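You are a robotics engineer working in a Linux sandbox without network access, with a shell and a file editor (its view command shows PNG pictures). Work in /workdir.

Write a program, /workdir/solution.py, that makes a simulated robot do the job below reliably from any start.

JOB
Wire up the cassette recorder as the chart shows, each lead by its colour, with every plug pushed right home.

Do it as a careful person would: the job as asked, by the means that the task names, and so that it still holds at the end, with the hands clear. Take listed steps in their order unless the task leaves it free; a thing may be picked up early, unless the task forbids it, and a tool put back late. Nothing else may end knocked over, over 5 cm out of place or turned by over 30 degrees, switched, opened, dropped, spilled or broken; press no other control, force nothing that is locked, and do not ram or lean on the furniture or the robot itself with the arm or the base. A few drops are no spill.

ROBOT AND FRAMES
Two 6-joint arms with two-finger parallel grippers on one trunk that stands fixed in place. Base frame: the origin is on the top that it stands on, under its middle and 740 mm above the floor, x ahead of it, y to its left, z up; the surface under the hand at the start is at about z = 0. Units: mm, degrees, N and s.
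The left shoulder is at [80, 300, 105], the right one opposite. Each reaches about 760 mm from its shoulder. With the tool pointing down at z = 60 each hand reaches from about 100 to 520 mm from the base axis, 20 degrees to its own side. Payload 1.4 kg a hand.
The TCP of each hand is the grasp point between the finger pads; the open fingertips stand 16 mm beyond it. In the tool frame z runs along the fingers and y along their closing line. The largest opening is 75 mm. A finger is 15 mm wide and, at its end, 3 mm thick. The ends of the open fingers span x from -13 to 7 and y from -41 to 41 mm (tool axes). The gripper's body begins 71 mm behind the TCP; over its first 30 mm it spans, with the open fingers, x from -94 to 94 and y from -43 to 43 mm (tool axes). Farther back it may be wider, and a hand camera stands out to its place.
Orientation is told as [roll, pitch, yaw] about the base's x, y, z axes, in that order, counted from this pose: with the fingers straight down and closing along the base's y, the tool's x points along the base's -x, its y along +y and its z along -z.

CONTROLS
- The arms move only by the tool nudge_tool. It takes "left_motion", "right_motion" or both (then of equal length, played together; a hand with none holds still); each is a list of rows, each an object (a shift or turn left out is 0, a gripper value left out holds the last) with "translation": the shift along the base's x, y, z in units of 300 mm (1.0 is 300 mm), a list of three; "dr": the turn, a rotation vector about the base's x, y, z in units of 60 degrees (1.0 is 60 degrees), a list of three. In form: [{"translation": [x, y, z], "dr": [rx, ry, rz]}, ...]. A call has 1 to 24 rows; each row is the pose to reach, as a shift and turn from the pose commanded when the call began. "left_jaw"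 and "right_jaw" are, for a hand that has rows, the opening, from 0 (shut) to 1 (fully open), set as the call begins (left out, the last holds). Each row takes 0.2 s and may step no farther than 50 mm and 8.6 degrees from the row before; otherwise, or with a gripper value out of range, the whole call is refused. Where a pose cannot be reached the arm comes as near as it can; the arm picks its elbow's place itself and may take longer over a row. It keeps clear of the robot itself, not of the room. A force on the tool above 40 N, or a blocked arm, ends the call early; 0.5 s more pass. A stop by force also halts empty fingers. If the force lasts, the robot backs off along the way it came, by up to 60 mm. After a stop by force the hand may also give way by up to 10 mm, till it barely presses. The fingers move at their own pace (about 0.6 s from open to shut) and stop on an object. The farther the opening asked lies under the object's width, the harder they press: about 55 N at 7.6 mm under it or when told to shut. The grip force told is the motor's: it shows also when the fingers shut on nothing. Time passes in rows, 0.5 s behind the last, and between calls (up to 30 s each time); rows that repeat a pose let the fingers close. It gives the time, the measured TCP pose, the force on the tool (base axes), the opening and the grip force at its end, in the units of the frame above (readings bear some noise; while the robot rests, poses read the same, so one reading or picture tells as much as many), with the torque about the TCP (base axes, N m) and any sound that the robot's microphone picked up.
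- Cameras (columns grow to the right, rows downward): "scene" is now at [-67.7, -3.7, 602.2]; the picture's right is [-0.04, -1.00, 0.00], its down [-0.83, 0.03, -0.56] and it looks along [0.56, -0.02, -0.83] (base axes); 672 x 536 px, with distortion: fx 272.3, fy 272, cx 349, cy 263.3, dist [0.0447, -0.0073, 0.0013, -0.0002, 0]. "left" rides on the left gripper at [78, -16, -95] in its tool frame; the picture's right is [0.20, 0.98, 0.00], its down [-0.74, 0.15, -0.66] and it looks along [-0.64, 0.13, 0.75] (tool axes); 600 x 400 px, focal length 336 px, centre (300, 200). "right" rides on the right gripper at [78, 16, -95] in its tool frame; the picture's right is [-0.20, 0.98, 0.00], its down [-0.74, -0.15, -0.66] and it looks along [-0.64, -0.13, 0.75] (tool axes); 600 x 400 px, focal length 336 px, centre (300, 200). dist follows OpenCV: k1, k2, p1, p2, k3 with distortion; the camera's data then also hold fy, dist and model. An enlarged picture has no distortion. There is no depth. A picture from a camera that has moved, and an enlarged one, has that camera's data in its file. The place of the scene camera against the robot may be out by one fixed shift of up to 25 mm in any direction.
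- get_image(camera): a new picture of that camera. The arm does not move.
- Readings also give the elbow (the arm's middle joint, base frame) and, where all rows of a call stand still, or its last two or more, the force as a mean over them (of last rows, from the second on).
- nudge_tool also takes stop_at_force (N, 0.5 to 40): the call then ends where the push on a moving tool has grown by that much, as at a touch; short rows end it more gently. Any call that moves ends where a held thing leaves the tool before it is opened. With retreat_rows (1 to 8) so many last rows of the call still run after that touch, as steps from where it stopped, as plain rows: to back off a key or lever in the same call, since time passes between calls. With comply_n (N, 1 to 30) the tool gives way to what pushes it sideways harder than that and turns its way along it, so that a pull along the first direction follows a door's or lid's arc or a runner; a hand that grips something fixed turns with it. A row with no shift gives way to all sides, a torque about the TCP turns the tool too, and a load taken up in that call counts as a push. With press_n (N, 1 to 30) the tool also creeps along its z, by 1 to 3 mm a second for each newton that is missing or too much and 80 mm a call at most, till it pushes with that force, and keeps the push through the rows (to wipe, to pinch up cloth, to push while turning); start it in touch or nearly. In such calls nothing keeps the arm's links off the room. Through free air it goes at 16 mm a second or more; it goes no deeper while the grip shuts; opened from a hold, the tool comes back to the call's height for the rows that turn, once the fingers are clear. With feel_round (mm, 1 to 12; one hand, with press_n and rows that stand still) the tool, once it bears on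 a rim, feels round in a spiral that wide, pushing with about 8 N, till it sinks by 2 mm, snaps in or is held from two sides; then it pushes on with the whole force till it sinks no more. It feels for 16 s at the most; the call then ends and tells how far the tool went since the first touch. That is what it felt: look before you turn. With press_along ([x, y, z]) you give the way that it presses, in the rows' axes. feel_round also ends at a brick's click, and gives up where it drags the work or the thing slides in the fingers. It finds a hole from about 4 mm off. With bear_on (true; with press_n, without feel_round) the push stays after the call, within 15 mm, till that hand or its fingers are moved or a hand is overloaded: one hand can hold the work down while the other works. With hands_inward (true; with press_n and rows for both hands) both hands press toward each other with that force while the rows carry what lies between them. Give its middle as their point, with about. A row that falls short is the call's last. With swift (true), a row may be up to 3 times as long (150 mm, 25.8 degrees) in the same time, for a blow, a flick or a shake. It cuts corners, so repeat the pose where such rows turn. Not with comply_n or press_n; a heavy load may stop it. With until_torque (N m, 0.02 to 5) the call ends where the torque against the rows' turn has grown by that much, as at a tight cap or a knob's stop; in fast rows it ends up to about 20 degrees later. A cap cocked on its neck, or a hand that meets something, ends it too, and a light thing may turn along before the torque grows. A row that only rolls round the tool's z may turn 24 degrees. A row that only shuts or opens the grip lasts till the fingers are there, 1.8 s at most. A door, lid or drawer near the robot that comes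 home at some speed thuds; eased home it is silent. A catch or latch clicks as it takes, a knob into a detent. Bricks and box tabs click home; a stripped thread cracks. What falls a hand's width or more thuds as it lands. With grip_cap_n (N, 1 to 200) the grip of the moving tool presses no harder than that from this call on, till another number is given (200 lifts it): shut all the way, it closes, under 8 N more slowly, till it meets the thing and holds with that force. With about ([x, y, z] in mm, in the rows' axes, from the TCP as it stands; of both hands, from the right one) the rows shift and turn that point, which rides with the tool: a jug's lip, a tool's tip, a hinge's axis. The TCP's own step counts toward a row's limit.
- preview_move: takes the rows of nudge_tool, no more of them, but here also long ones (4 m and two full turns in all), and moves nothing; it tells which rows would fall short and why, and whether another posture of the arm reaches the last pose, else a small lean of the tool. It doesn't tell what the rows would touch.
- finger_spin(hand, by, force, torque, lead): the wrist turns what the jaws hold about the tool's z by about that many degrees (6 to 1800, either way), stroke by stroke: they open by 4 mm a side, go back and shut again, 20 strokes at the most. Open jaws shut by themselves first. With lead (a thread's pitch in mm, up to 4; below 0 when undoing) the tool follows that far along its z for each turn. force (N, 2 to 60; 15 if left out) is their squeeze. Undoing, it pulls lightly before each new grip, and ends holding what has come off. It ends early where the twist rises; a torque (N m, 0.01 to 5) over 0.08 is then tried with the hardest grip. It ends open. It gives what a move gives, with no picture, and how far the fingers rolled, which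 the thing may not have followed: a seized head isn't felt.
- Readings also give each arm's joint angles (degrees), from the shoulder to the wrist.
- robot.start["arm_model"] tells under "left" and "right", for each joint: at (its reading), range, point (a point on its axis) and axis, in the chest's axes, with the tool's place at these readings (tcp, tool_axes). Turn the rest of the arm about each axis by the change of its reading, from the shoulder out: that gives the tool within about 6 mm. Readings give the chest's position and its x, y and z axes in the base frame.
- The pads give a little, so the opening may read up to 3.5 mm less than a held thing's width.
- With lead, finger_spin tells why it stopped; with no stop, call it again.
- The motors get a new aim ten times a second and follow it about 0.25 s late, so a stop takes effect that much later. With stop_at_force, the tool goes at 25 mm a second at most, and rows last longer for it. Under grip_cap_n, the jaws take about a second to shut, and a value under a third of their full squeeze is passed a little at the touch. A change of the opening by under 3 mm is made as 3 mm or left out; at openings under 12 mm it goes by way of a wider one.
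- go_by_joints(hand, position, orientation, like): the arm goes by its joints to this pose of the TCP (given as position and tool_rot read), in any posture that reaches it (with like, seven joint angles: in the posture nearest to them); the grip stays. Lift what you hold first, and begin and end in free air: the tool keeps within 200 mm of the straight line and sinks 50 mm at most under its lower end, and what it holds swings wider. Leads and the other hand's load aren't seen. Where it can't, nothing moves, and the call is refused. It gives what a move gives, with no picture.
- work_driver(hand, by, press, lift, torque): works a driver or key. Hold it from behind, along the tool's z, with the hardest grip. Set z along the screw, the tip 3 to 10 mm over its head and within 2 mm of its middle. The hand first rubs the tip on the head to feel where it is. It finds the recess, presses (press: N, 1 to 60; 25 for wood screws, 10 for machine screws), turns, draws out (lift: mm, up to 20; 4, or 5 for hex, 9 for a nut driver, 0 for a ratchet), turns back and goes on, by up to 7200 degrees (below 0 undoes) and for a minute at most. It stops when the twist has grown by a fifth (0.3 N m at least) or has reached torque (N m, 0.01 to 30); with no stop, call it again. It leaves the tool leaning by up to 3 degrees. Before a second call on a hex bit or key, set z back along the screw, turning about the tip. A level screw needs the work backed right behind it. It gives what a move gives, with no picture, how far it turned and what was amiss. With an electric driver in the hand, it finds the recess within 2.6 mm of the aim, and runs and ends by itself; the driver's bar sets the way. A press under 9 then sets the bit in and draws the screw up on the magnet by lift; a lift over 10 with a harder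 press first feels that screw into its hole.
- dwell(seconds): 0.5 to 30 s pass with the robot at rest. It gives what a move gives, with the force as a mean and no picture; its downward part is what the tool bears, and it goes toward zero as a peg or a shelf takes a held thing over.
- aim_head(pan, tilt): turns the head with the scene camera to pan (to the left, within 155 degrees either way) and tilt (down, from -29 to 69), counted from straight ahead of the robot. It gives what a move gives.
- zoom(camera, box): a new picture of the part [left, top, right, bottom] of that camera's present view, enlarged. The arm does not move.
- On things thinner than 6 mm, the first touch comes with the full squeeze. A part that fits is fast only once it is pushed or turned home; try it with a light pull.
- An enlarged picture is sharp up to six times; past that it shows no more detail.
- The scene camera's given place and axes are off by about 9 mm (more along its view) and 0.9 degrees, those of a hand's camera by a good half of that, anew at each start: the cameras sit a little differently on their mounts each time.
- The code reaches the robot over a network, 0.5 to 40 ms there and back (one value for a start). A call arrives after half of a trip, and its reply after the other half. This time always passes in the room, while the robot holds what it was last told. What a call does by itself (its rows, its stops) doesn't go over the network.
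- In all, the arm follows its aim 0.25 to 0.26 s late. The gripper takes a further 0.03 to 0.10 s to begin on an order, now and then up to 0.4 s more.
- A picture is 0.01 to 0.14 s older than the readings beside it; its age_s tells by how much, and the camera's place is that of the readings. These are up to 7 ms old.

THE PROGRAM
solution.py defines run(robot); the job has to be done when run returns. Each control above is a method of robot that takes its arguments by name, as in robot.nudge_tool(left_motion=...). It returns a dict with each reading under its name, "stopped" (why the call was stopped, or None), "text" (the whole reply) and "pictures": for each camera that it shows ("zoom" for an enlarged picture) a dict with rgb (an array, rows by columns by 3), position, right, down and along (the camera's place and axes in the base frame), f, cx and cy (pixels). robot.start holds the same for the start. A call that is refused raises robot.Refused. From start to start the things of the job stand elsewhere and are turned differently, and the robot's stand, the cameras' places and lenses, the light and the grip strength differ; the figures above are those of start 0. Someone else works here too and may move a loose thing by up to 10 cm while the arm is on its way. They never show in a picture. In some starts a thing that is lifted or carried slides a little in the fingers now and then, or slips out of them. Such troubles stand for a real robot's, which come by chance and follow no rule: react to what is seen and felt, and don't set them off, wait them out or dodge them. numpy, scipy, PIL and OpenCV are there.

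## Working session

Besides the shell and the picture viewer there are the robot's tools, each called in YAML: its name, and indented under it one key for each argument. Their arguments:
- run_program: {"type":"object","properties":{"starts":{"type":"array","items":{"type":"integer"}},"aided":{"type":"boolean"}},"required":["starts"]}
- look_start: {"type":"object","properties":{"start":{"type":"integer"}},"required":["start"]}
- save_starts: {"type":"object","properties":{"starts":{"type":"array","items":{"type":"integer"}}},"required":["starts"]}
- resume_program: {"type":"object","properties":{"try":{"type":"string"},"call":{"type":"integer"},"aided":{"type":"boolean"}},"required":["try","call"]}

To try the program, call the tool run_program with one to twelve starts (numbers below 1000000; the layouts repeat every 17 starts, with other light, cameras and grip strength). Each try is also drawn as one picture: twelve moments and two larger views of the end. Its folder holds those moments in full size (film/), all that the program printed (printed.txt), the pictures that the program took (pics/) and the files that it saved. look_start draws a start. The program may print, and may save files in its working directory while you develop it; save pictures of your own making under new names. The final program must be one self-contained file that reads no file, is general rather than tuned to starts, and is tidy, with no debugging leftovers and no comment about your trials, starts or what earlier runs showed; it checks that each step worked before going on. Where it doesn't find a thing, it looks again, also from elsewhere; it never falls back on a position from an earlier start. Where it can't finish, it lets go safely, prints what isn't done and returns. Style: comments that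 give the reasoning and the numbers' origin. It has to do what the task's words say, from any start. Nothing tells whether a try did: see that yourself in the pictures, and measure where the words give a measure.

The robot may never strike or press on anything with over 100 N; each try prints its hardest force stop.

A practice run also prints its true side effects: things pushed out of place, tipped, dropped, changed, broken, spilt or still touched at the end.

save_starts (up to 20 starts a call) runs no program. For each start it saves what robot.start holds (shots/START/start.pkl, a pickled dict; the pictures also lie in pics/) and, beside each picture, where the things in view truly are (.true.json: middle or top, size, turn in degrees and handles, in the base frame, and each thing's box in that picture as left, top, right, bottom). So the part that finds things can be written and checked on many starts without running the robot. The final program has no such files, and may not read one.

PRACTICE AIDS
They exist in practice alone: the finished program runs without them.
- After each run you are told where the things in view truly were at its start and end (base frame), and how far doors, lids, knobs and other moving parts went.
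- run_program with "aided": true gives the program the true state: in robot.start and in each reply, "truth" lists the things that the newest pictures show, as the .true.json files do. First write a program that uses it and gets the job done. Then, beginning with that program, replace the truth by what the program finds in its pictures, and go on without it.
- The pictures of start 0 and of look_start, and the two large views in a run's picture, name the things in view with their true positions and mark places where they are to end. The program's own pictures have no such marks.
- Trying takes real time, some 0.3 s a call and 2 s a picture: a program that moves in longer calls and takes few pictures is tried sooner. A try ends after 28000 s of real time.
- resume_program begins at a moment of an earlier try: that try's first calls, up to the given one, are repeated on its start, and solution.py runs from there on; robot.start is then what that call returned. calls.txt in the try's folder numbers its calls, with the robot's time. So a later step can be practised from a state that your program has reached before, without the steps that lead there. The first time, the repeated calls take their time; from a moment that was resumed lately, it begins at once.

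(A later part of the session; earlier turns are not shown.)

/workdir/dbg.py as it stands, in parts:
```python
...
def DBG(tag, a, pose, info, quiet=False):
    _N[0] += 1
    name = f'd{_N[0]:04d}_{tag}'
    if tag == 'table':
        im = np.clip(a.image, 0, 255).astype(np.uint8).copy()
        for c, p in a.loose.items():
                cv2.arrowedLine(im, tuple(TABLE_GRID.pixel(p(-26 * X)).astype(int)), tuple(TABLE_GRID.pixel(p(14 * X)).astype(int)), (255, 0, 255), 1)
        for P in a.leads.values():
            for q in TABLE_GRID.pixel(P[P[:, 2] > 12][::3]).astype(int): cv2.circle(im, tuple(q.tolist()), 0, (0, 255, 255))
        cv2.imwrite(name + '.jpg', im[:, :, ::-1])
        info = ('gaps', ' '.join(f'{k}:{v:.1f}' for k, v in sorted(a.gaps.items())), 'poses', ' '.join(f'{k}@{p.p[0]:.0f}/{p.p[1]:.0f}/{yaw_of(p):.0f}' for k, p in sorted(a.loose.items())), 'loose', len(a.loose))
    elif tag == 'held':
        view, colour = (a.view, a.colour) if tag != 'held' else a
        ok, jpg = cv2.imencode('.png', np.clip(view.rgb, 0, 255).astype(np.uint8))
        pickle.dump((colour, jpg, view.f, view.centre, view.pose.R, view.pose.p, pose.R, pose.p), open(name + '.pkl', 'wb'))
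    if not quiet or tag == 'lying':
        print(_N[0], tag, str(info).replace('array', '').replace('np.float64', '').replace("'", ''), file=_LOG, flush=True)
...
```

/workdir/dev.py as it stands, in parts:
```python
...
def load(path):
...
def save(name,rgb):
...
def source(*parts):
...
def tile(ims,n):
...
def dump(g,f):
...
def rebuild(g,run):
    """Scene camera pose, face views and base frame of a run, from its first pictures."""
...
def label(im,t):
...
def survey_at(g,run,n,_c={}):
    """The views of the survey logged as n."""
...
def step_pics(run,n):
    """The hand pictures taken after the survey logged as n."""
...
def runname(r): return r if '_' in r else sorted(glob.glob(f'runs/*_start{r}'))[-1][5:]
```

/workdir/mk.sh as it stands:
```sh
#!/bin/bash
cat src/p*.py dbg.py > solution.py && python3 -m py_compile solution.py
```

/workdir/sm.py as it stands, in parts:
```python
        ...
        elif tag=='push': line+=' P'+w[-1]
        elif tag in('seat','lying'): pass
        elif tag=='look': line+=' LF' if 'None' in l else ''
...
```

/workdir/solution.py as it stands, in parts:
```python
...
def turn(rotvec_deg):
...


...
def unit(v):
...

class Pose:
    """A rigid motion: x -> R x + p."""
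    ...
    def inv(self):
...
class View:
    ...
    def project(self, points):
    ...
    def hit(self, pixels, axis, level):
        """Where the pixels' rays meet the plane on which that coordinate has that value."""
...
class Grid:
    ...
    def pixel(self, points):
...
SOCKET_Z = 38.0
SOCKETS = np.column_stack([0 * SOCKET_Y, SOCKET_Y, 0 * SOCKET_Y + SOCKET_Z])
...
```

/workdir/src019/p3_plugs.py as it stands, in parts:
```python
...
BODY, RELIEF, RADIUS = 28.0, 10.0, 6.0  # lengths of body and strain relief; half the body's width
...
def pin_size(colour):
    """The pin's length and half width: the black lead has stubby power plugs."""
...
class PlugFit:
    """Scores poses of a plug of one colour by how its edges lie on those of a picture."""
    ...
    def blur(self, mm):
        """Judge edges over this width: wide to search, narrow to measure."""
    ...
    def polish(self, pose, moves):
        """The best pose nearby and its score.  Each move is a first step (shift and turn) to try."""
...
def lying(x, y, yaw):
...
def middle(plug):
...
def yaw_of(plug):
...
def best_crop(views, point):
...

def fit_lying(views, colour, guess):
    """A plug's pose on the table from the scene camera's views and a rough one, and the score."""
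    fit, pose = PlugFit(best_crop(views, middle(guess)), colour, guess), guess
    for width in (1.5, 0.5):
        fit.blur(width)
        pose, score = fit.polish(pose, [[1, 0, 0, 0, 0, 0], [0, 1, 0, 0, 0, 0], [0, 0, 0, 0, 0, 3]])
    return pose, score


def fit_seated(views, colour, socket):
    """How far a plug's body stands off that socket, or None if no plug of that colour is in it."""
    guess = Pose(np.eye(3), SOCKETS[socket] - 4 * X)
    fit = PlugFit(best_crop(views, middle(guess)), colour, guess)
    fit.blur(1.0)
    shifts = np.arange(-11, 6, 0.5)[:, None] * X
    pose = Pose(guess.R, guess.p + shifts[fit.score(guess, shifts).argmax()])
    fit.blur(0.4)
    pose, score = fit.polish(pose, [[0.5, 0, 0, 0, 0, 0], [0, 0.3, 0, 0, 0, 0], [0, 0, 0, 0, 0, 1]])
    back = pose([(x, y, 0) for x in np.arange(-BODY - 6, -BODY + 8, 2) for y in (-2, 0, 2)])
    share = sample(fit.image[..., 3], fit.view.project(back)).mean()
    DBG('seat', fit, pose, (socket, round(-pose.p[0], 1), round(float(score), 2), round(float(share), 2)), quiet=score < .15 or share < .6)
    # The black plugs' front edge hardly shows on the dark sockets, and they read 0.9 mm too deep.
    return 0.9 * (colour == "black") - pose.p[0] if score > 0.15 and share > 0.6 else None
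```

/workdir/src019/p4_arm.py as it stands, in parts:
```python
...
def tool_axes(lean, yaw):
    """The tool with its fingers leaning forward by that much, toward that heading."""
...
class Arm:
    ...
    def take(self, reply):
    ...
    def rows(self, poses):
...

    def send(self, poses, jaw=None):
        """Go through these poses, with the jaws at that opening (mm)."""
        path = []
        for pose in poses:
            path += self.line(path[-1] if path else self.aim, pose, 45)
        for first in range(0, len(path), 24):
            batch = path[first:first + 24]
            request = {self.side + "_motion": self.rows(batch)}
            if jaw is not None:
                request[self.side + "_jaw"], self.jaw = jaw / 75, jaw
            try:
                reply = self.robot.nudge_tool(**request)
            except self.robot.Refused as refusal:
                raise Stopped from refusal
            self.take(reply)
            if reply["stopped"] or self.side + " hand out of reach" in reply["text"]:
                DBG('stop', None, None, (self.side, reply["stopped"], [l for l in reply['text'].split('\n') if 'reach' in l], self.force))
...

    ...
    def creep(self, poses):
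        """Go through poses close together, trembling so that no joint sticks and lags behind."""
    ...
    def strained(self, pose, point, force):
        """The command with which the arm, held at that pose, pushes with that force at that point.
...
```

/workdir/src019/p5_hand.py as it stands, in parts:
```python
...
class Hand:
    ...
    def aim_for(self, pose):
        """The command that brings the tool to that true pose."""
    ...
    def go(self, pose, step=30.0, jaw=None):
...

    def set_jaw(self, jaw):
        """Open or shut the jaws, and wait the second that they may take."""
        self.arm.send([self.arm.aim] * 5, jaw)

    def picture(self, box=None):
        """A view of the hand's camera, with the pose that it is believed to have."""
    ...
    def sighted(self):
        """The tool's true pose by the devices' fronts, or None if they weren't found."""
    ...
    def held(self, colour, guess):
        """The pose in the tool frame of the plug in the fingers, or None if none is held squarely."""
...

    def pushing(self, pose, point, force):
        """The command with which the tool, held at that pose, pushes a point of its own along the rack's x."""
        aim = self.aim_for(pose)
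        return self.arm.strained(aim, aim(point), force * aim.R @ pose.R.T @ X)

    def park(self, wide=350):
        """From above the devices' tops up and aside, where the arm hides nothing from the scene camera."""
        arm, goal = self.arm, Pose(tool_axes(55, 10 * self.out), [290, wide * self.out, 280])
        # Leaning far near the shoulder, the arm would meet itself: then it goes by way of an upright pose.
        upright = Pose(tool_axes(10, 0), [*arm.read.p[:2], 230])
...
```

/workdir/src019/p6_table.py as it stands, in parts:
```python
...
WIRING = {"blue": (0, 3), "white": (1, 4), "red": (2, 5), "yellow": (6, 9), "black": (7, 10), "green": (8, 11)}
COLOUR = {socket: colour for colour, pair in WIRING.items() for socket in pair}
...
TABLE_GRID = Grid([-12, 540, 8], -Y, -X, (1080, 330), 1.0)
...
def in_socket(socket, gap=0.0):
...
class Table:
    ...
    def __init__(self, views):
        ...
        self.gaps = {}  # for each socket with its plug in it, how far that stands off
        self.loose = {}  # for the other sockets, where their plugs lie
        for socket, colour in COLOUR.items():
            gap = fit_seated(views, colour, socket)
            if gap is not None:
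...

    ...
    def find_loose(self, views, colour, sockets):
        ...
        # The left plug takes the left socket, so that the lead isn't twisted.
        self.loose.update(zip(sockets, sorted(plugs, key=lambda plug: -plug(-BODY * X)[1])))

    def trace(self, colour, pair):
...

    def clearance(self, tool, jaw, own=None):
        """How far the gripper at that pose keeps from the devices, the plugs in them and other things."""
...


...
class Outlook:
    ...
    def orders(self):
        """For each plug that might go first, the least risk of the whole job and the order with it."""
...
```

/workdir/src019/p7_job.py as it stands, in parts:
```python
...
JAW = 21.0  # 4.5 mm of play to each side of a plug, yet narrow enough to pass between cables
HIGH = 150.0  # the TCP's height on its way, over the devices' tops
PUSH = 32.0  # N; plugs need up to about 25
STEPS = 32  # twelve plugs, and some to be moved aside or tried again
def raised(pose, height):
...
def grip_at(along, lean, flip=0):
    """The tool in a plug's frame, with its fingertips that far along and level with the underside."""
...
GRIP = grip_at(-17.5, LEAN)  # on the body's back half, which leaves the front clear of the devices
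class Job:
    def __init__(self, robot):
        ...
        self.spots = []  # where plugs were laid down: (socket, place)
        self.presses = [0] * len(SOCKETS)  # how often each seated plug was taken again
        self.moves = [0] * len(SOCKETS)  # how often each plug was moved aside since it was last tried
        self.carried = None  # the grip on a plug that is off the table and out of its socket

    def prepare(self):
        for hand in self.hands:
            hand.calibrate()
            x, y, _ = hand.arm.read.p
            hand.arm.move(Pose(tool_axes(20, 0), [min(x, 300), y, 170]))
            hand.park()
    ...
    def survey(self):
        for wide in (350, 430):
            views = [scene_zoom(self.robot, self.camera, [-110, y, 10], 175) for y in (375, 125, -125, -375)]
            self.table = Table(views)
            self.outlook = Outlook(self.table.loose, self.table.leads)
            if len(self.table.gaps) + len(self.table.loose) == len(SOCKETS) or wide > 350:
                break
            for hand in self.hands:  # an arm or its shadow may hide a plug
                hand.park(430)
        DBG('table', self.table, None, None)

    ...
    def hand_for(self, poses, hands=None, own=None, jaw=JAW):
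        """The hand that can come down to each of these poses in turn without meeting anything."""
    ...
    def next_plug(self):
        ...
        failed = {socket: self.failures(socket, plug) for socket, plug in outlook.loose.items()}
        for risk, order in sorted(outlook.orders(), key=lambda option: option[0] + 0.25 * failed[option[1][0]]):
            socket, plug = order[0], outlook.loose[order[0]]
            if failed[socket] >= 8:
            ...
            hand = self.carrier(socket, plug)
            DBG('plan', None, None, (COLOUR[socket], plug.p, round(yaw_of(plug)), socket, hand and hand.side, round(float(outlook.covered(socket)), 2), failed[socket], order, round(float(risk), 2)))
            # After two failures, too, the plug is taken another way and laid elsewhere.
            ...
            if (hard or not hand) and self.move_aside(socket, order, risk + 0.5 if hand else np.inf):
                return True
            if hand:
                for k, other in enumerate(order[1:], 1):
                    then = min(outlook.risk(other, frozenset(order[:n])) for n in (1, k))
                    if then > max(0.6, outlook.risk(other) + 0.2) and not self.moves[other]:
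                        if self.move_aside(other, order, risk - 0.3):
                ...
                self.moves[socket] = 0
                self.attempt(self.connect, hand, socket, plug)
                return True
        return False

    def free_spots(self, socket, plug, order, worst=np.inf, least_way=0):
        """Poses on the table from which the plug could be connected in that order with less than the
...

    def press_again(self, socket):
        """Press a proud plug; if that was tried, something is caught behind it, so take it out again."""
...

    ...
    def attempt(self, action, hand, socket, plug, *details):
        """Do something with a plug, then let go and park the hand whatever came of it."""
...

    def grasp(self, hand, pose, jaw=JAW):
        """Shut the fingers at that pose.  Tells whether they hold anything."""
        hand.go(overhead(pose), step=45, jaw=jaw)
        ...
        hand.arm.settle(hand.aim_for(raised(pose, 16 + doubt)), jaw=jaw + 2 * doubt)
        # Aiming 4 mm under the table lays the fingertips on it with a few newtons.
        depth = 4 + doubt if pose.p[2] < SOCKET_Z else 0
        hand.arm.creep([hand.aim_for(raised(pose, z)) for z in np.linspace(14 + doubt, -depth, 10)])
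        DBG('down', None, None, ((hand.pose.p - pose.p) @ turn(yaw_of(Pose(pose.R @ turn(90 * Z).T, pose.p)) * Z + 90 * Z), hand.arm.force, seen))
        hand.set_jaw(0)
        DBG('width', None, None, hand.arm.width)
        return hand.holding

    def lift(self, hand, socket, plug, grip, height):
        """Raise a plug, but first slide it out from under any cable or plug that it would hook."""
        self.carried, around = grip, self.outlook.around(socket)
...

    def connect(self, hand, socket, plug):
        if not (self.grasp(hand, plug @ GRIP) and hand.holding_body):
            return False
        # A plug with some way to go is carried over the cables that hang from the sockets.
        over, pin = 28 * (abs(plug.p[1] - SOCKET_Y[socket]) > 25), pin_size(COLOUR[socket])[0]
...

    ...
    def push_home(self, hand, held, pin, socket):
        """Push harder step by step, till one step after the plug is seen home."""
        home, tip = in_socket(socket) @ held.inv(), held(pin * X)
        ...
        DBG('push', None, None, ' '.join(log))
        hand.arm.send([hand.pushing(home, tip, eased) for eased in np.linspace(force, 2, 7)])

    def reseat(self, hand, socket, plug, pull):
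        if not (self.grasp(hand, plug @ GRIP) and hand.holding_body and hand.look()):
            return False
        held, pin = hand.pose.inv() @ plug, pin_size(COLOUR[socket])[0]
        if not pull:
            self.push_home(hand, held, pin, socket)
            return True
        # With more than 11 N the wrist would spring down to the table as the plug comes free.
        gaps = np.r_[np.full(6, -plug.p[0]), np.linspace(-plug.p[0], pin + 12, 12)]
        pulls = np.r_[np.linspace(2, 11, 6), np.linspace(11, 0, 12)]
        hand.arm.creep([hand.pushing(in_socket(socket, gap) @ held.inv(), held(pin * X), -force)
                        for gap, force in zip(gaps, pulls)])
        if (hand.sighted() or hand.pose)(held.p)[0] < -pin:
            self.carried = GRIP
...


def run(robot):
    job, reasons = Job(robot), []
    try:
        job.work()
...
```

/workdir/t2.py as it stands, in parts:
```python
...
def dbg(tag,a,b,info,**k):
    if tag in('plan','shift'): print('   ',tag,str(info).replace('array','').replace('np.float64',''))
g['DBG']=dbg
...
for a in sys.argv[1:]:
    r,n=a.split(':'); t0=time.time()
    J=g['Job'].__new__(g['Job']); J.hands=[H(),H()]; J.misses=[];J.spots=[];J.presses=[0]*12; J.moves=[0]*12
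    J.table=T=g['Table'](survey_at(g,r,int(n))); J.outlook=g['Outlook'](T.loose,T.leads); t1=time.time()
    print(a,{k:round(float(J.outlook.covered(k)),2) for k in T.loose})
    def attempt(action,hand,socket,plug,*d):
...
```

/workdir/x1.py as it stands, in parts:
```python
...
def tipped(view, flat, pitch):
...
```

```bash
cd /workdir && python3 - <<'E'
import re
def sub(f,a,b,n=1):
    s=open(f).read(); assert s.count(a)>=1,(f,a); assert n==0 or s.count(a)==n,(f,a,s.count(a)); open(f,'w').write(s.replace(a,b))
p3,p4,p5,p6,p7=['src/'+n for n in ('p3_plugs.py','p4_arm.py','p5_hand.py','p6_table.py','p7_job.py')]
sub(p3,'''def fit_lying(views, colour, guess):
    """A plug's pose on the table from the scene camera's views and a rough one, and the score."""
    fit, pose = PlugFit(best_crop(views, middle(guess)), colour, guess), guess
    for width in (1.5, 0.5):
        fit.blur(width)
        pose, score = fit.polish(pose, [[1, 0, 0, 0, 0, 0], [0, 1, 0, 0, 0, 0], [0, 0, 0, 0, 0, 3]])
    return pose, score
''','''def tipped(pitch):
    """A plug with its back raised by its cable and its front rim or pin on the table, in the frame of
    one that lies flat."""
    sin, cos = np.sin(np.radians(pitch)), np.cos(np.radians(pitch))
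    return Pose(turn(pitch * Y), [BODY / 2 * (cos - 1), 0, max(RADIUS * cos, 1.6 + 14 * sin) - RADIUS])


def fit_lying(views, colour, guess, pitch=0):
    """A plug's pose on the table from the scene camera's views and a rough one, as if it were laid flat
    from that pitch; and the score."""
    view, pose = best_crop(views, middle(guess)), guess @ tipped(pitch)
    pose = Pose(pose.R, pose.p + view.hit(view.project(middle(guess)), 2, middle(pose)[2]) - middle(pose))
    fit = PlugFit(view, colour, pose)
    for width in (1.5, 0.5):
        fit.blur(width)
        pose, score = fit.polish(pose, [[1, 0, 0, 0, 0, 0], [0, 1, 0, 0, 0, 0], [0, 0, 0, 0, 0, 3]])
    return pose @ tipped(pitch).inv(), score - 0.0012 * pitch  # in doubt, it lies flat
''')
sub(p3,'''    shifts = np.arange(-11, 6, 0.5)[:, None] * X
''','''    shifts = np.arange(-11, 6, 0.5)[:, None] * X
''')
sub(p3,'''    # The black plugs' front edge hardly shows on the dark sockets, and they read 0.9 mm too deep.
    return 0.9 * (colour == "black") - pose.p[0] if score > 0.15 and share > 0.6 else None
''','''    # The black plugs' front edge hardly shows on the dark sockets, and they read 0.9 mm too deep.
    gap = 0.9 * (colour == "black") - pose.p[0]
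    # With less than 3 mm of its pin in, a plug falls out; what looks so lies under the socket.
    return gap if score > 0.2 and share > 0.6 and gap < pin_size(colour)[0] - 3 else None
''')
# arm: grip cap
sub(p4,'''    def send(self, poses, jaw=None):
        """Go through these poses, with the jaws at that opening (mm)."""''','''    def send(self, poses, jaw=None, **options):
        """Go through these poses, with the jaws at that opening (mm)."""''')
sub(p4,'''request = {self.side + "_motion": self.rows(batch)}''','''request = {self.side + "_motion": self.rows(batch), **options}''')
sub(p5,'''    def set_jaw(self, jaw):
        """Open or shut the jaws, and wait the second that they may take."""
        self.arm.send([self.arm.aim] * 5, jaw)
''','''    def set_jaw(self, jaw, squeeze=200):
        """Open or shut the jaws, with that force at the most, and wait the second that they may take."""
        self.arm.send([self.arm.aim] * 5, jaw, grip_cap_n=squeeze)
''')
sub(p5,'''    def pushing(self, pose, point, force):
        """The command with which the tool, held at that pose, pushes a point of its own along the rack's x."""
        aim = self.aim_for(pose)
        return self.arm.strained(aim, aim(point), force * aim.R @ pose.R.T @ X)

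    def park(self, wide=350):
        """From above the devices' tops up and aside, where the arm hides nothing from the scene camera."""
        arm, goal = self.arm, Pose(tool_axes(55, 10 * self.out), [290, wide * self.out, 280])
''','''    def pushing(self, pose, point, force, way=X):
        """The command with which the tool, held at that pose, pushes a point of its own that way."""
        aim = self.aim_for(pose)
        return self.arm.strained(aim, aim(point), force * aim.R @ pose.R.T @ way)

    def park(self, wider=0):
        """From above the devices' tops up and aside, where the arm hides nothing from the scene camera."""
        wide = np.clip(self.out * self.base.inv()(310 * self.out * Y)[1], 350, 470) + wider
        arm, goal = self.arm, Pose(tool_axes(55, 10 * self.out), [290, wide * self.out, 280])
''')
# table
sub(p6,'''        self.loose = {}  # for the other sockets, where their plugs lie
''','''        self.loose = {}  # for the other sockets, where their plugs lie
        self.pitches = {}  # and how far these are tipped
''')
sub(p6,'''        self.loose.update(zip(sockets, sorted(plugs, key=lambda plug: -plug(-BODY * X)[1])))
''','''        for socket, plug in zip(sockets, sorted(plugs, key=lambda plug: -plug(-BODY * X)[1])):
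            fits = {pitch: fit_lying(views, colour, plug, pitch) for pitch in range(0, 31, 6)}
            self.pitches[socket] = max(fits, key=lambda pitch: fits[pitch][1])
            self.loose[socket] = fits[self.pitches[socket]][0]
''')
sub(p6,'''    def clearance(self, tool''','''    def riders(self, socket):
        """How many loose plugs lie with their last stretch of cable across this plug's and would be
        carried along.  The cable underneath is the one that is cut in two in the picture."""
        def pieces(socket):
            labels = ndimage.label(self.solid[COLOUR[socket]] > 0.5)[0]
            column, row = TABLE_GRID.pixel(self.loose[socket](-BODY * X)).astype(int).clip(0)
            return labels, labels[row, column], np.hypot(*(np.indices(labels.shape).T - [row, column]).T)
        labels, own, _ = pieces(socket)
        count = 0
        for other in self.loose:
            if COLOUR[other] != COLOUR[socket]:
                others, piece, ways = pieces(other)
                touched = set(labels[ndimage.binary_dilation((others == piece) & (ways < 90), iterations=4)]) - {0}
                count += bool(piece) and own in touched and len(touched) > 1
        return count

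    def clearance(self, tool''')
# job
sub(p7,'''        for wide in (350, 430):
            views''','''        for again in (False, True):
            views''')
sub(p7,'''== len(SOCKETS) or wide > 350:''','''== len(SOCKETS) or again:''')
sub(p7,'''hand.park(430)''','''hand.park(wider=80)''')
sub(p7,'''    def grasp(self, hand, pose, jaw=JAW):
        """Shut the fingers at that pose.  Tells whether they hold anything."""''','''    def grasp(self, hand, pose, jaw=JAW, rise=0):
        """Shut the fingers at that pose, on something that may lie higher by that rise.  Tells whether
        they hold anything."""''')
sub(p7,'''        # Aiming 4 mm under the table lays the fingertips on it with a few newtons.
        depth = 4 + doubt if pose.p[2] < SOCKET_Z else 0
        hand.arm.creep([hand.aim_for(raised(pose, z)) for z in np.linspace(14 + doubt, -depth, 10)])
''','''        # Aiming 4 mm under the table lays the fingertips on it with a few newtons.
        depth = 4 + doubt if pose.p[2] < SOCKET_Z else 0
        hand.arm.creep([hand.aim_for(raised(pose, z)) for z in np.linspace(14 + doubt, rise or -depth, 10)])
        if rise:
            # A tipped plug would be held askew.  Pinched lightly and pressed on the table, it turns flat.
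            hand.set_jaw(0, squeeze=PINCH)
            DBG('pinch', None, None, (round(rise, 1), round(hand.pose.p[2] - pose.p[2], 1), hand.arm.width, hand.arm.reply[hand.side + '_grasp_force']))
            hand.arm.creep([hand.pushing(raised(pose, z), 16 * Z, force, -Z) for z, force in
                            zip(np.linspace(rise, -rise, 16).clip(0), np.linspace(0, 16, 16).clip(0, 10))])
''')
sub(p7,'''        if not (self.grasp(hand, plug @ GRIP) and hand.holding_body):
            return False
        # A plug with''','''        pitch = self.table.pitches[socket]
        if not (self.grasp(hand, plug @ GRIP, rise=pitch and tipped(pitch)(-20 * X)[2]) and hand.holding_body):
            return False
        # A plug with''')
sub(p7,'''PUSH = 32.0''','''PINCH = 4.0  # N; a plug in this grip turns and slides under a few newtons
PUSH = 32.0''')
sub(p7,'''                self.carried = None
                self.push_home(hand, held, pin, socket)
                return True
        return False
''','''                self.carried = None
                if self.push_home(hand, held, pin, socket) < pin - 5:
                    return True
                self.pull_out(hand, held, pin, socket, pin - 5)  # the pin bears on the hole's rim
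                return False
        return False
''')
sub(p7,'''        """Push harder step by step, till one step after the plug is seen home."""''','''        """Push harder step by step, till one step after the plug is seen home.  Gives the gap left."""''')
sub(p7,'''for eased in np.linspace(force, 2, 7)])
''','''for eased in np.linspace(force, 2, 7)])
        return gap

    def pull_out(self, hand, held, pin, socket, gap):
        # With more than 11 N the wrist would spring down to the table as the plug comes free.
        gaps = np.r_[np.full(6, gap), np.linspace(gap, pin + 12, 12)]
        pulls = np.r_[np.linspace(2, 11, 6), np.linspace(11, 0, 12)]
        hand.arm.creep([hand.pushing(in_socket(socket, step) @ held.inv(), held(pin * X), -force)
                        for step, force in zip(gaps, pulls)])
        if (hand.sighted() or hand.pose)(held.p)[0] < -pin:
            self.carried = GRIP
        else:
            hand.go(in_socket(socket, gap) @ held.inv(), step=5)
        DBG('pull', None, None, (hand.pose(held.p), bool(self.carried)))
''')
s=open(p7).read(); i=s.index("        if not pull:\n"); j=s.index("\n\ndef run(robot)")
s=s[:i]+'''        if pull:
            self.pull_out(hand, held, pin, socket, -plug.p[0])
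        else:
            self.push_home(hand, held, pin, socket)
        return True
'''+s[j:]; open(p7,'w').write(s)
sub(p7,'''        for risk, order in sorted(outlook.orders(), key=lambda option: option[0] + 0.25 * failed[option[1][0]]):
''','''        extra = {socket: 0.25 * failed[socket] + 0.4 * self.table.riders(socket) for socket in failed}
        for risk, order in sorted(outlook.orders(), key=lambda option: option[0] + extra[option[1][0]]):
''')
sub(p7,'''                return True
            if hand:
                for k''','''                return True
            if not hand and self.draw_back(socket):
                return True
            if hand:
                for k''')
sub(p7,'''                self.attempt(self.connect, hand, socket, plug)
                return True
        return False
''','''                self.attempt(self.connect, hand, socket, plug)
                return True
        # A plug that isn't seen may lie on the board, under the sockets.
        return any(self.draw_back(socket) for socket in COLOUR if socket not in self.table.gaps)
''')
sub(p7,'''    def press_again(self, socket):''','''    def draw_back(self, socket):
        """Draw a plug that the fingers can't get at away from the devices by its cable."""
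        plug, around = self.outlook.pose(socket, frozenset()), self.outlook.around(socket)[:, :2]
        back, points = plug(-(BODY + RELIEF) * X)[:2], self.table.leads[WIRING[COLOUR[socket]]][:-20, :2]
        ways = np.linalg.norm(points - back, axis=1)
        room = np.linalg.norm(points[:, None] - around, axis=2).min(1).clip(0, 18)
        tried = [np.linalg.norm(points - place[:2], axis=1) < 15 for s, place in self.drawn if s == socket]
        merit = np.where((ways > 12) & (ways < 110), room - ways / 25 - 8 * np.sum(tried, 0), -np.inf)
        for _ in range(8 if len(tried) < 4 else 0):
            if not np.isfinite(merit.max(initial=-np.inf)):
                break
            near = np.linalg.norm(points - points[merit.argmax()], axis=1) < 10
            merit[near], place = -np.inf, points[near].mean(0)
            along, ahead = np.linalg.svd(points[near] - place)[2][0], unit(back - place)
            yaw = np.degrees(np.arctan2(*(along * np.sign(along @ ahead))[::-1]))
            cable, goal = lying(*place, yaw), lying(*place - 45 * unit(ahead + [1, 0]), yaw)
            for lean, flip in itertools.product((25, 0, -25), (0, 180)):
                grip = grip_at(0, lean, flip)
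                hand = self.hand_for([cable @ grip, goal @ grip], jaw=14)
                if hand:
                    DBG('draw', None, None, (socket, hand.side, place, round(yaw), goal.p[:2], lean, flip, round(room[near].max())))
                    self.drawn.append((socket, place))
                    self.attempt(self.drag, hand, socket, plug, cable @ grip, goal @ grip)
                    return True
        return False

    def press_again(self, socket):''')
sub(p7,'''        self.presses = [0]''','''        self.drawn = []  # where cables were taken to draw a plug back: (socket, place)
        self.presses = [0]''')
sub(p7,'''    def connect(self, hand, socket, plug):''','''    def drag(self, hand, socket, plug, start, end):
        if not self.grasp(hand, start, jaw=14) or hand.arm.width > 6.5:  # more than one cable
            return False
        hand.set_jaw(0, squeeze=PINCH)  # a cable that is held fast slips before it pulls on a socket
        hand.go(raised(start, 4))
        hand.go(raised(end, 4), step=8)
        return True

    def connect(self, hand, socket, plug):''')
sub('dbg.py',"f'{k}@{p.p[0]:.0f}/{p.p[1]:.0f}/{yaw_of(p):.0f}'","f'{k}@{p.p[0]:.0f}/{p.p[1]:.0f}/{yaw_of(p):.0f}/{a.pitches[k]}'")
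sub(p7,"failed[socket], order, round(float(risk), 2)))","int(failed[socket]), order, round(float(risk), 2)))")
E
cat >> dbg.py <<'E'
_run = run
def run(robot):
    if robot.start['time_s'] > 0.05:
        print(sorted(robot.start))
        r = robot.get_image(camera='right'); l = robot.get_image(camera='left')
        start = {**robot.start, **l, 'pictures': {'left': l['pictures']['left'], 'right': r['pictures']['right']}}
        if 'arm_model' not in start:
            start['arm_model'] = pickle.load(open('/workdir/shots/0/start.pkl', 'rb'))['arm_model']
        class R:
            def __getattr__(s, k): return getattr(robot, k)
        w = R(); w.start = start
        return _run(w)
    _run(robot)
E
ls shots | tr '\n' ' '; ./mk.sh && python3 -c "import ast;ast.parse(open('solution.py').read())"; grep -h " seat " runs/01[89]*/log.txt | sed 's/[(),]/ /g' | awk '{print $5}' | sort -n | uniq -c | head -20 | tr '\n' ';'
```

```text
0 1 10 11 12 13 14 15 16 2 3 4 5 6 7 8 9       9 0.17;      1 0.18;      1 0.19;      2 0.2;      1 0.21;     34 0.28;     11 0.29;      5 0.3;     15 0.32;     16 0.33;     31 0.34;     54 0.35;     99 0.36;    160 0.37;     82 0.38;    107 0.39;    131 0.4;     87 0.41;    148 0.42;    178 0.43;
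```

```bash
cd /workdir && python3 - <<'E'
s=open('t2.py').read()
s=s.replace("if tag in('plan','shift')","if tag in('plan','shift','draw')").replace("J.misses=[];","J.misses=[];J.drawn=[];").replace("r,n=a.split(':');","r,n=a.split(':'); r=runname(r);")
s=s.replace("for k in T.loose})","for k in T.loose},'riders',{k:T.riders(k) for k in T.loose if T.riders(k)},'pitch',{k:v for k,v in T.pitches.items() if v})")
s=s.replace("        J.lift(","        if action.__name__!='connect': return\n        J.lift(")
open('t2.py','w').write(s)
E
python3 t2.py 19:272 19:308 19:345 19:474 27:97 27:417 27:449 27:470 25:364 25:520 31:540 2>&1 | cut -c1-220
```

```text
19:272 {0: 0.0, 3: 0.03, 1: 1.01, 5: 0.02, 6: 0.0, 7: 1.09, 10: 0.29} riders {1: 1} pitch {3: 6, 7: 6}
    plan ('black', ([-141.44, -114.73,    6.  ]), 17, 10, None, 0.29, 0, (10, 7, 6, 5, 1, 0, 3), 2.25)
    plan ('red', ([-80.77,  90.05,   6.  ]), -34, 5, 'left', 0.02, 0, (5, 1, 0, 10, 7, 6, 3), 2.26)
    slide [-10.   0.] aside [(array([-80.,  93.]), -30), (array([-65., 113.]), -17)]
    times 3.7 1.5
19:308 {0: 0.0, 3: 0.03, 1: 1.01, 5: 0.02, 6: 0.82, 7: 1.02} riders {1: 1, 7: 1} pitch {0: 6, 3: 6, 7: 6}
    plan ('yellow', ([-104.32,  -52.02,    6.  ]), 66, 6, 'left', 0.82, 0, (6, 7, 5, 1, 0, 3), 1.74)
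    slide [ 0. 10.] aside [(array([-50., -18.]), 35), (array([-80., -18.]), 45)]
    times 2.6 0.7
19:345 {0: 0.0, 3: 0.03, 1: 1.01, 5: 0.02, 7: 1.0} riders {1: 1} pitch {3: 6, 7: 24}
    plan ('black', ([-11.19,  -6.99,   6.  ]), 34, 7, None, 1.0, 0, (7, 5, 1, 0, 3), 1.65)
    draw (7, 'left', ([-75.74, -63.01]), 37, ([-117.15,  -80.64]), 25, 0, 14)
    times 1.9 0.9
19:474 {7: 1.02} riders {} pitch {7: 30}
    plan ('black', ([-12.27,  -8.22,   6.  ]), 29, 7, None, 1.02, 0, (7,), 1.32)
    shift (7, 'left', ([-12.27,  -8.22]), 29, ([-50., -63.]), 41, -32, ([-46.,   0.]), 21.0)
    times 1.0 0.2
27:97 {3: 0.01, 1: 0.36, 4: 1.01, 5: 0.0, 6: 0.0, 9: 0.0, 7: 0.0, 10: 0.0, 8: 0.0, 11: 0.0} riders {5: 1} pitch {}
    plan ('blue', ([-43.52, 244.85,   6.  ]), -5, 3, 'left', 0.01, 0, (3, 1, 5, 4, 7, 11, 8, 10, 9, 6), 2.69)
    slide [-10.   0.] aside [(array([-50., 237.]), -9), (array([-65., 217.]), -22)]
    times 4.3 1.7
27:417 {4: 0.81, 5: 0.68} riders {5: 1} pitch {}
    plan ('red', ([-72.63,  46.32,   6.  ]), -54, 5, 'left', 0.68, 0, (5, 4), 0.99)
    slide [  0. -10.] aside [(array([-50.,  23.]), -35), (array([-80.,  33.]), -43)]
    times 1.1 0.2
27:449 {4: 1.02} riders {} pitch {4: 18}
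    plan ('white', ([-14.37,   5.74,   6.  ]), -35, 4, None, 1.02, 0, (4,), 1.32)
    shift (4, 'left', ([-14.37,   5.74]), -35, ([-50.,  71.]), -35, -32, ([-46.,   0.]), 21.0)
    times 0.9 0.2
27:470 {4: 0.41} riders {} pitch {4: 18}
    plan ('white', ([-17.39,  76.69,   6.  ]), 0, 4, 'left', 0.41, 0, (4,), 0.71)
    slide [-30.  10.] aside [(array([-50.,  71.]), -35), (array([-80.,  91.]), -41)]
    times 0.7 0.1
25:364 {4: 0.31, 6: 0.18, 8: 0.06, 11: 0.0} riders {} pitch {6: 6, 8: 12}
    plan ('yellow', ([ -8.03, -14.33,   6.  ]), 29, 6, None, 0.18, 0, (6, 11, 4, 8), 1.9)
    shift (6, 'left', ([ -8.03, -14.33]), 29, ([-50.,  -8.]), 38, -14, ([-46.,   0.]), 31.0)
    times 2.5 0.4
25:520 {4: 0.31, 6: 0.21, 8: 0.39} riders {} pitch {6: 6, 8: 18}
    plan ('yellow', ([ -9.54, -16.42,   6.  ]), 29, 6, None, 0.21, 0, (6, 4, 8), 2.11)
    shift (6, 'left', ([ -9.54, -16.42]), 29, ([-50.,  -8.]), 38, -14, ([-46.,   0.]), 31.0)
    times 1.5 0.3
31:540 {3: 1.01} riders {} pitch {3: 12}
    plan ('blue', ([-77.38, 251.5 ,   6.  ]), 57, 3, 'left', 1.01, 0, (3,), 1.3)
    shift (3, 'left', ([-77.38, 251.5 ]), 57, ([-95., 237.]), -35, -14, ([-25.,   0.]), 21.0)
    times 1.5 0.1
```

```bash
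cd /workdir && cat > x2.py <<'E'
from dev import *
g=source(); ims=[]
for r,n,c0,cols in (('19',308,540,('yellow','black')),('27',417,380,('red','white'))):
    T=g['Table'](survey_at(g,runname(r),n))
    im=T.image[:200,c0:c0+220]; ims.append(cv2.resize(im,None,fx=2.5,fy=2.5,interpolation=cv2.INTER_CUBIC))
    m=np.dstack([T.solid[cols[0]]>.5,T.solid[cols[1]]>.5,0*T.solid['red']])[:200,c0:c0+220]*255.
    ims.append(cv2.resize(m,None,fx=2.5,fy=2.5,interpolation=cv2.INTER_NEAREST))
save('a',tile(ims,2))
E
python3 x2.py
```

```text
(no output)
```

View /workdir/v/a.png

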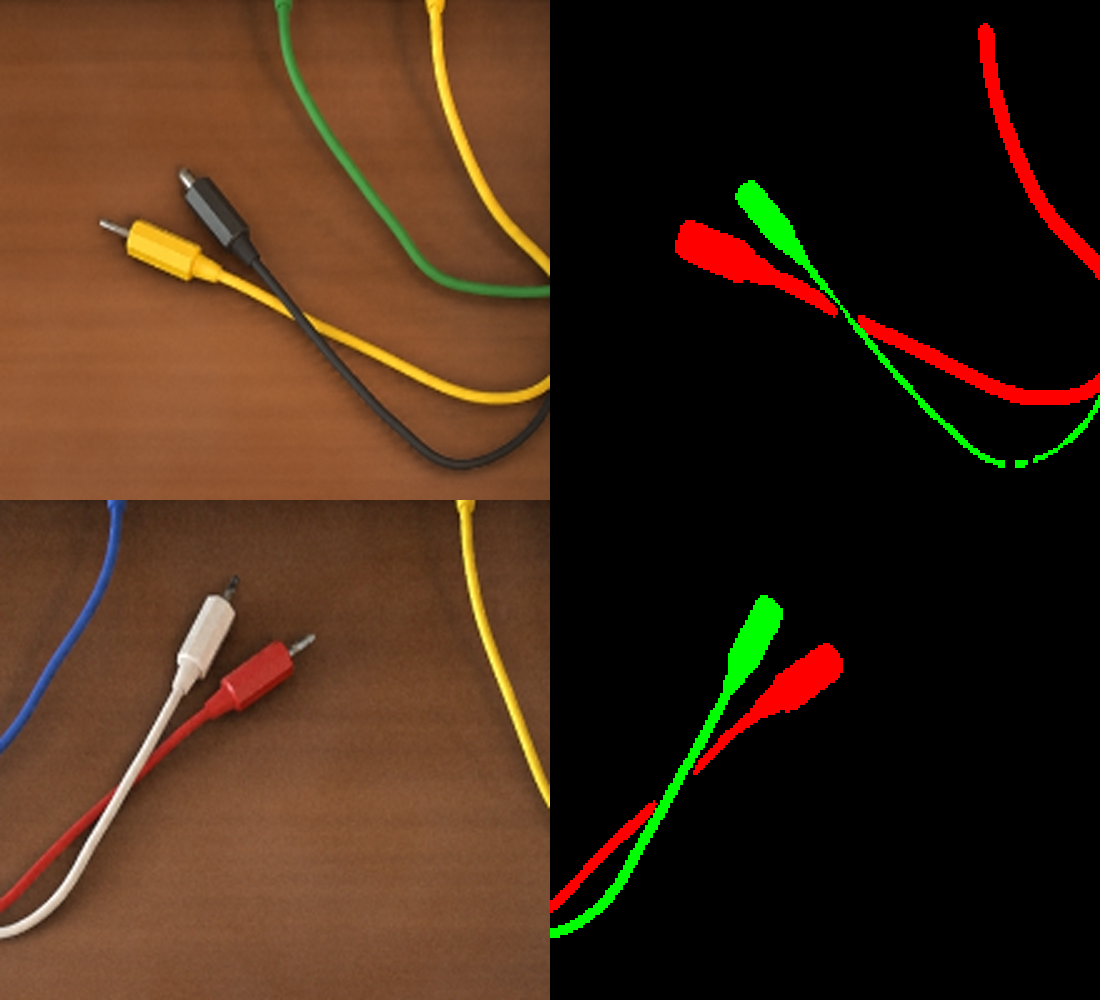

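```bash
cd /workdir && python3 - <<'E'
def sub(f,a,b,n=1):
    s=open(f).read(); assert s.count(a)==n,(f,a,s.count(a)); open(f,'w').write(s.replace(a,b))
sub('src/p6_table.py',"ndimage.label(self.solid[COLOUR[socket]] > 0.5)[0]","ndimage.label(self.solid[COLOUR[socket]] > 0.35, np.ones((3, 3)))[0]")
sub('src/p7_job.py',"0.4 * self.table.riders","0.7 * self.table.riders")
from dev import *
for r,n in (('25',330),('25',636),('19',345),('31',561),('27',470),('41',536)):
    print(r,n,step_pics(runname(r),n)[:1])
E
./mk.sh; python3 t2.py 19:272 19:308 27:417 2>&1 | cut -c1-220; sed -n 715,722p runs/019_start31/calls.txt
```

```text
25 330 ['runs/019_start25/pics/425_right.png']
25 636 ['runs/019_start25/pics/785_right.png']
19 345 ['runs/019_start19/pics/444_left.png']
31 561 ['runs/019_start31/pics/722_left.png']
27 470 ['runs/019_start27/pics/598_left.png']
41 536 []
19:272 {0: 0.0, 3: 0.03, 1: 1.01, 5: 0.02, 6: 0.0, 7: 1.09, 10: 0.29} riders {1: 1} pitch {3: 6, 7: 6}
    plan ('black', ([-141.44, -114.73,    6.  ]), 17, 10, None, 0.29, 0, (10, 7, 6, 5, 1, 0, 3), 2.25)
    plan ('red', ([-80.77,  90.05,   6.  ]), -34, 5, 'left', 0.02, 0, (5, 1, 0, 10, 7, 6, 3), 2.26)
    slide [-10.   0.] aside [(array([-80.,  93.]), -30), (array([-65., 113.]), -17)]
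    times 3.5 1.5
19:308 {0: 0.0, 3: 0.03, 1: 1.01, 5: 0.02, 6: 0.82, 7: 1.02} riders {1: 1, 6: 1} pitch {0: 6, 3: 6, 7: 6}
    plan ('red', ([-80.89,  90.05,   6.  ]), -34, 5, 'left', 0.02, 0, (5, 1, 0, 6, 7, 3), 1.74)
    slide [-10.  -0.] aside [(array([-80.,  93.]), -30), (array([-65., 113.]), -17)]
    times 2.5 0.7
27:417 {4: 0.81, 5: 0.68} riders {5: 1} pitch {}
    plan ('red', ([-72.63,  46.32,   6.  ]), -54, 5, 'left', 0.68, 0, (5, 4), 0.99)
    slide [  0. -10.] aside [(array([-50.,  23.]), -35), (array([-80.,  33.]), -43)]
    times 1.9 0.2
715 850.5 s nudge_tool
716 851.7 s nudge_tool
717 851.8 s preview_move
718 851.8 s preview_move
719 854.1 s nudge_tool
720 857.3 s nudge_tool
721 859.6 s nudge_tool
722 861.7 s nudge_tool
```

resume_program:
  try: "019_start25"
  call: 421

```text
start 25: the program ran to its end; ended at 883 s after 321 calls; force stops 0; side effects: none; picture: runs/020_start25/film.png
truly, at the start (base frame, mm): white lead middle [167.0, 111.0, 5.0]; white plug middle [270.0, 120.0, 7.0], turned -99.0 degrees; white plug middle [254.0, 62.0, 7.0], turned -101.0 degrees; red lead middle [245.0, 67.0, 3.0]; red plug middle [345.0, 90.0, 6.0], turned -95.0 degrees; red plug middle [340.0, 30.0, 6.0], turned -95.0 degrees; blue lead middle [176.0, 169.0, 3.0]; blue plug middle [258.0, 230.0, 6.0], turned -71.0 degrees; blue plug middle [278.0, 173.0, 6.0], turned -71.0 degrees; green lead middle [180.0, -233.0, 4.0]; green plug middle [281.0, -234.0, 7.0], turned -106.0 degrees; green plug middle [265.0, -292.0, 6.0], turned -108.0 degrees; yellow lead middle [248.0, -46.0, 3.0]; yellow plug middle [344.0, -13.0, 6.0], turned -88.0 degrees; yellow plug middle [346.0, -73.0, 6.0], turned -88.0 degrees; black lead middle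 [198.0, -167.0, 4.0]
truly, at the end (base frame, mm): white lead middle [304.0, 147.0, 23.0]; white plug middle [393.0, 224.0, 38.0], turned -90.0 degrees; white plug middle [393.0, 69.0, 38.0], turned -90.0 degrees; red lead middle [303.0, 101.0, 20.0]; red plug middle [393.0, 176.0, 38.0], turned -90.0 degrees; red plug middle [393.0, 25.0, 38.0], turned -90.0 degrees; blue lead middle [310.0, 207.0, 20.0]; blue plug middle [393.0, 300.0, 38.0], turned -90.0 degrees; blue plug middle [393.0, 113.0, 38.0], turned -90.0 degrees; green lead middle [323.0, -188.0, 21.0]; green plug middle [393.0, -107.0, 38.0], turned -90.0 degrees; green plug middle [393.0, -304.0, 38.0], turned -91.0 degrees; yellow lead middle [308.0, -107.0, 21.0]; yellow plug middle [393.0, -19.0, 38.0], turned -90.0 degrees; yellow plug middle [393.0, -165.0, 38.0], turned -90.0 degrees; black lead middle [305.0, -139.0, 23.0]
['3.73 times; it has an f, cx and cy of its own', 'arm_model', 'chest axes', 'chest position', 'head pan, tilt', 'left_elbow', 'left_ft_force', 'left_grasp_force', 'left_gripper_width', 'left_joint angles', 'left_position', 'left_tool_rot', 'left_torque', 'pictures', 'right_elbow', 'right_ft_force', 'right_grasp_force', 'right_gripper_width', 'right_joint angles', 'right_position', 'right_tool_rot', 'right_torque', 'stopped', 'text', 'time_s']
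All six leads are plugged in and home.
```

resume_program:
  try: "019_start19"
  call: 436

```text
start 19: the program ran to its end; ended at 554 s after 25 calls; force stops 0; side effects: none; picture: runs/021_start19/film.png
truly, at the start (base frame, mm): white lead middle [216.0, 208.0, 3.0]; white plug middle [305.0, 258.0, 6.0], turned -78.0 degrees; white plug middle [317.0, 199.0, 6.0], turned -78.0 degrees; red lead middle [222.0, 76.0, 3.0]; red plug middle [310.0, 129.0, 6.0], turned -76.0 degrees; red plug middle [324.0, 71.0, 6.0], turned -76.0 degrees; blue lead middle [212.0, 315.0, 3.0]; blue plug middle [293.0, 376.0, 6.0], turned -70.0 degrees; blue plug middle [313.0, 319.0, 6.0], turned -70.0 degrees; green lead middle [252.0, -248.0, 3.0]; green plug middle [338.0, -193.0, 6.0], turned -75.0 degrees; green plug middle [354.0, -251.0, 6.0], turned -75.0 degrees; yellow lead middle [221.0, -14.0, 3.0]; yellow plug middle [317.0, 22.0, 6.0], turned -87.0 degrees; yellow plug middle [321.0, -38.0, 6.0], turned -87.0 degrees; black lead middle [149.0, -58.0, 4.0]
truly, at the end (base frame, mm): white lead middle [274.0, 149.0, 12.0]; white plug middle [313.0, 261.0, 7.0], turned -42.0 degrees; white plug middle [393.0, 119.0, 38.0], turned -90.0 degrees; red lead middle [302.0, 151.0, 24.0]; red plug middle [393.0, 226.0, 38.0], turned -90.0 degrees; red plug middle [393.0, 75.0, 38.0], turned -90.0 degrees; blue lead middle [212.0, 315.0, 3.0]; blue plug middle [293.0, 376.0, 6.0], turned -70.0 degrees; blue plug middle [313.0, 319.0, 7.0], turned -70.0 degrees; green lead middle [311.0, -155.0, 23.0]; green plug middle [393.0, -57.0, 38.0], turned -90.0 degrees; green plug middle [393.0, -254.0, 38.0], turned -90.0 degrees; yellow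 lead middle [307.0, -58.0, 21.0]; yellow plug middle [393.0, 31.0, 38.0], turned -90.0 degrees; yellow plug middle [393.0, -115.0, 38.0], turned -90.0 degrees; black lead middle [310.0, -79.0, 22.0]
['arm_model', 'chest axes', 'chest position', 'every row is in reach', 'head pan, tilt', 'left_elbow', 'left_ft_force', 'left_grasp_force', 'left_gripper_width', 'left_joint angles', 'left_position', 'left_tool_rot', 'left_torque', 'pictures', 'right_elbow', 'right_ft_force', 'right_grasp_force', 'right_gripper_width', 'right_joint angles', 'right_position', 'right_tool_rot', 'right_torque', 'stopped', 'text', 'time_s']
Not finished: the devices were not found; the blue plug is not home in left speaker; the white plug is not home in tuner OUT L; the red plug is not home in tuner OUT R; the blue plug is not home in recorder OUT L; the white plug is not home in recorder IN L; the red plug is not home in recorder IN R; the yellow plug is not home in recorder MIC; the black plug is not home in recorder DC; the green plug is not home in recorder OUT R; the yellow plug is not home in microphone; the black plug is not home in battery DC; the green plug is not home in right speaker.
```

```bash
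cd /workdir; sed -i "s/elif tag in('seat','lying'): pass/elif tag in('seat','lying'): pass\n        elif tag=='pinch': line+=f' PINCH[{rest}]'; bad=True/" sm.py; python3 sm.py 020_start25 | cut -c1-250; grep -E "down|table" runs/020_start25/log.txt | cut -c1-200
```

```text
== 020_start25
18 T8+4 6(-8,-14,29)N c0.18/0 r1.92 SHIFT[6 left -8. -14.4 29 -50. -8. 16 -14 -46. 0. 31.0] SLIDE[-40 0 0]
41 T8+4 6(-49,-1,40)r c0.04/0 r1.55 PINCH[4.0 6.9 12.1 7.6] SLIDE[-10 0 0] H(28 -10 -0 0.61) E(5.6 0. -0.5) P24/23N:-0.9
74 T9+3 11(-137,-316,-71)N c0.0/0 r1.44 SHIFT[11 right -137.4 -316.2 -71 -95. -327.6 -59 -14 -25. 0. 21.0] LF LF d(0. -2.4 blind)
96 T9+3 11(-94,-323,-59)r c0.04/0 r1.11 H(27 -10 -0 0.65) L2.4 E(6.5 0.1 0.2) P20/20N:-0.7
129 T10+2 4(-101,58,-59)l c0.32/0 r1.72 SLIDE[-20 10 0] H(35 -5 -0 0.41) ASIDE[4 -50. 61. -38]
153 T10+2 4(-53,58,-42)l c0.07/0 r1.21 H(26 -10 2 0.60) L2.8 E(5.1 -0. 0.1) P20/18N:0.1
185 T11+1 8(-71,-299,-92)N c0.45/0 r1.05 SHIFT[8 right -71.4 -299.2 -92 -95. -227. 38 -22 0. 0. 21.0] LF LF d(6.3 7.8 blind) SLIDE[-30 -10 0]
206 T11+1 8(-73,-256,10)r c0.03/0 r0.03 PINCH[6.1 7.5 12.7 4.0] H(30 -10 -1 0.56) L1.3 E(4.6 0.3 0.2) P20/20N:0.9
238 T12+0 
18 table (gaps, 0:-0.0 1:0.1 2:-0.3 3:-0.3 5:-0.3 7:-0.1 9:-0.0 10:-0.4, poses, 4@-101/58/-59/0 6@-8/-14/29/6 8@-73/-289/-63/12 11@-137/-316/-72/0, loose, 4)
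23 down (([0.6, 0.4, 0.3]), ([-2.7,  0.2,  2.1]), True)
41 table (gaps, 0:-0.1 1:0.1 2:-0.3 3:-0.4 5:-0.3 7:-0.1 9:0.0 10:-0.4, poses, 4@-101/58/-59/0 6@-49/-1/40/12 8@-74/-290/-63/12 11@-138/-316/-71/0, loose, 4)
46 down (([-4.3,  1.1, -1.5]), ([-0.1, -0.5,  8.6]), True)
74 table (gaps, 0:-0.1 1:0.1 2:-0.3 3:-0.4 5:-0.3 6:-0.2 7:-0.2 9:0.0 10:-0.5, poses, 4@-101/58/-59/0 8@-76/-288/-67/12 11@-137/-316/-71/0, loose, 3)
79 down (([-0.3,  0. , -2.4]), ([-1.1,  0.2,  6.1]), False)
96 table (gaps, 0:-0.0 1:0.2 2:-0.3 3:-0.4 5:-0.3 6:0.1 7:-0.8 9:-0.1 10:-0.5, poses, 4@-101/58/-59/0 8@-75/-289/-69/12 11@-94/-323/-59/0, loose, 3)
100 down (([0.2, 2.4, 0.9]), ([-0.9, -1.2,  2.8]), True)
129 table (gaps, 0:-0.1 1:0.1 2:-0.3 3:-0.3 5:-0.3 6:0.1 7:-0.2 9:-0.1 10:-0.4 11:-0.8, poses, 4@-101/58/-59/0 8@-72/-299/-92/0, loose, 2)
133 down (([ 1.2,  0.4, -0.2]), ([ 0. ,  0.2, -0.8]), True)
153 table (gaps, 0:0.1 1:0.1 2:-0.4 3:-0.3 5:-0.3 6:-0.2 7:-0.6 9:-0.0 10:-0.4 11:-0.8, poses, 4@-53/58/-42/0 8@-72/-299/-92/0, loose, 2)
157 down (([ 1.7, -0.3,  0.3]), ([-2.9,  2.9,  5.1]), True)
185 table (gaps, 0:0.0 1:0.1 2:-0.3 3:-0.3 4:0.0 5:-0.3 6:-0.2 7:-0.6 9:0.0 10:-0.4 11:-0.8, poses, 8@-71/-299/-92/0, loose, 1)
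190 down (([0.1, 6.3, 7.8]), ([-2.3, -1. , 11.1]), False)
206 table (gaps, 0:-0.0 1:0.1 2:-0.4 3:-0.4 4:0.0 5:-0.4 6:-0.2 7:-0.2 9:0.0 10:-0.4 11:-0.3, poses, 8@-73/-256/10/18, loose, 1)
211 down (([-5.8, -0.3, -2.6]), ([-3.7, -0.7, 16. ]), True)
238 table (gaps, 0:-0.1 1:0.1 2:-0.3 3:-0.4 4:-0.0 5:-0.4 6:-0.2 7:-0.1 8:-0.6 9:0.1 10:-0.5 11:-0.5, poses, , loose, 0)
```

```bash
cd /workdir && cat > rs.py <<'E'
# rs.py run n -> prepares a resume at the survey logged as n
from dev import *
import sys,pickle
g=source(); run=runname(sys.argv[1]); cam,views,base=rebuild(g,run)
pickle.dump((cam.pose.R,cam.pose.p),open('v/pose.pkl','wb'))
first=int(os.path.basename(step_pics(run,int(sys.argv[2]))[0]).split('_')[0])
calls=[l.split() for l in open(f'runs/{run}/calls.txt')]
print(run,max(int(c[0]) for c in calls if int(c[0])<first and c[3]=='zoom'))
E
python3 - <<'E'
def sub(f,a,b,n=1):
    s=open(f).read(); assert s.count(a)==n,(f,a,s.count(a)); open(f,'w').write(s.replace(a,b))
sub('dbg.py',"        print(sorted(robot.start))\n","        global find_rack, refine_scene_pose\n        known = Pose(*pickle.load(open('/workdir/v/pose.pkl', 'rb')))\n        find_rack, refine_scene_pose = (lambda views: known), (lambda views, pose: known)\n")
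sub('src/p7_job.py',"rise=pitch and tipped(pitch)(-20 * X)[2])","rise=pitch and tipped(pitch)(-15 * X)[2])")
E
./mk.sh; python3 rs.py 019_start19 345
```

```text
019_start19 433
```

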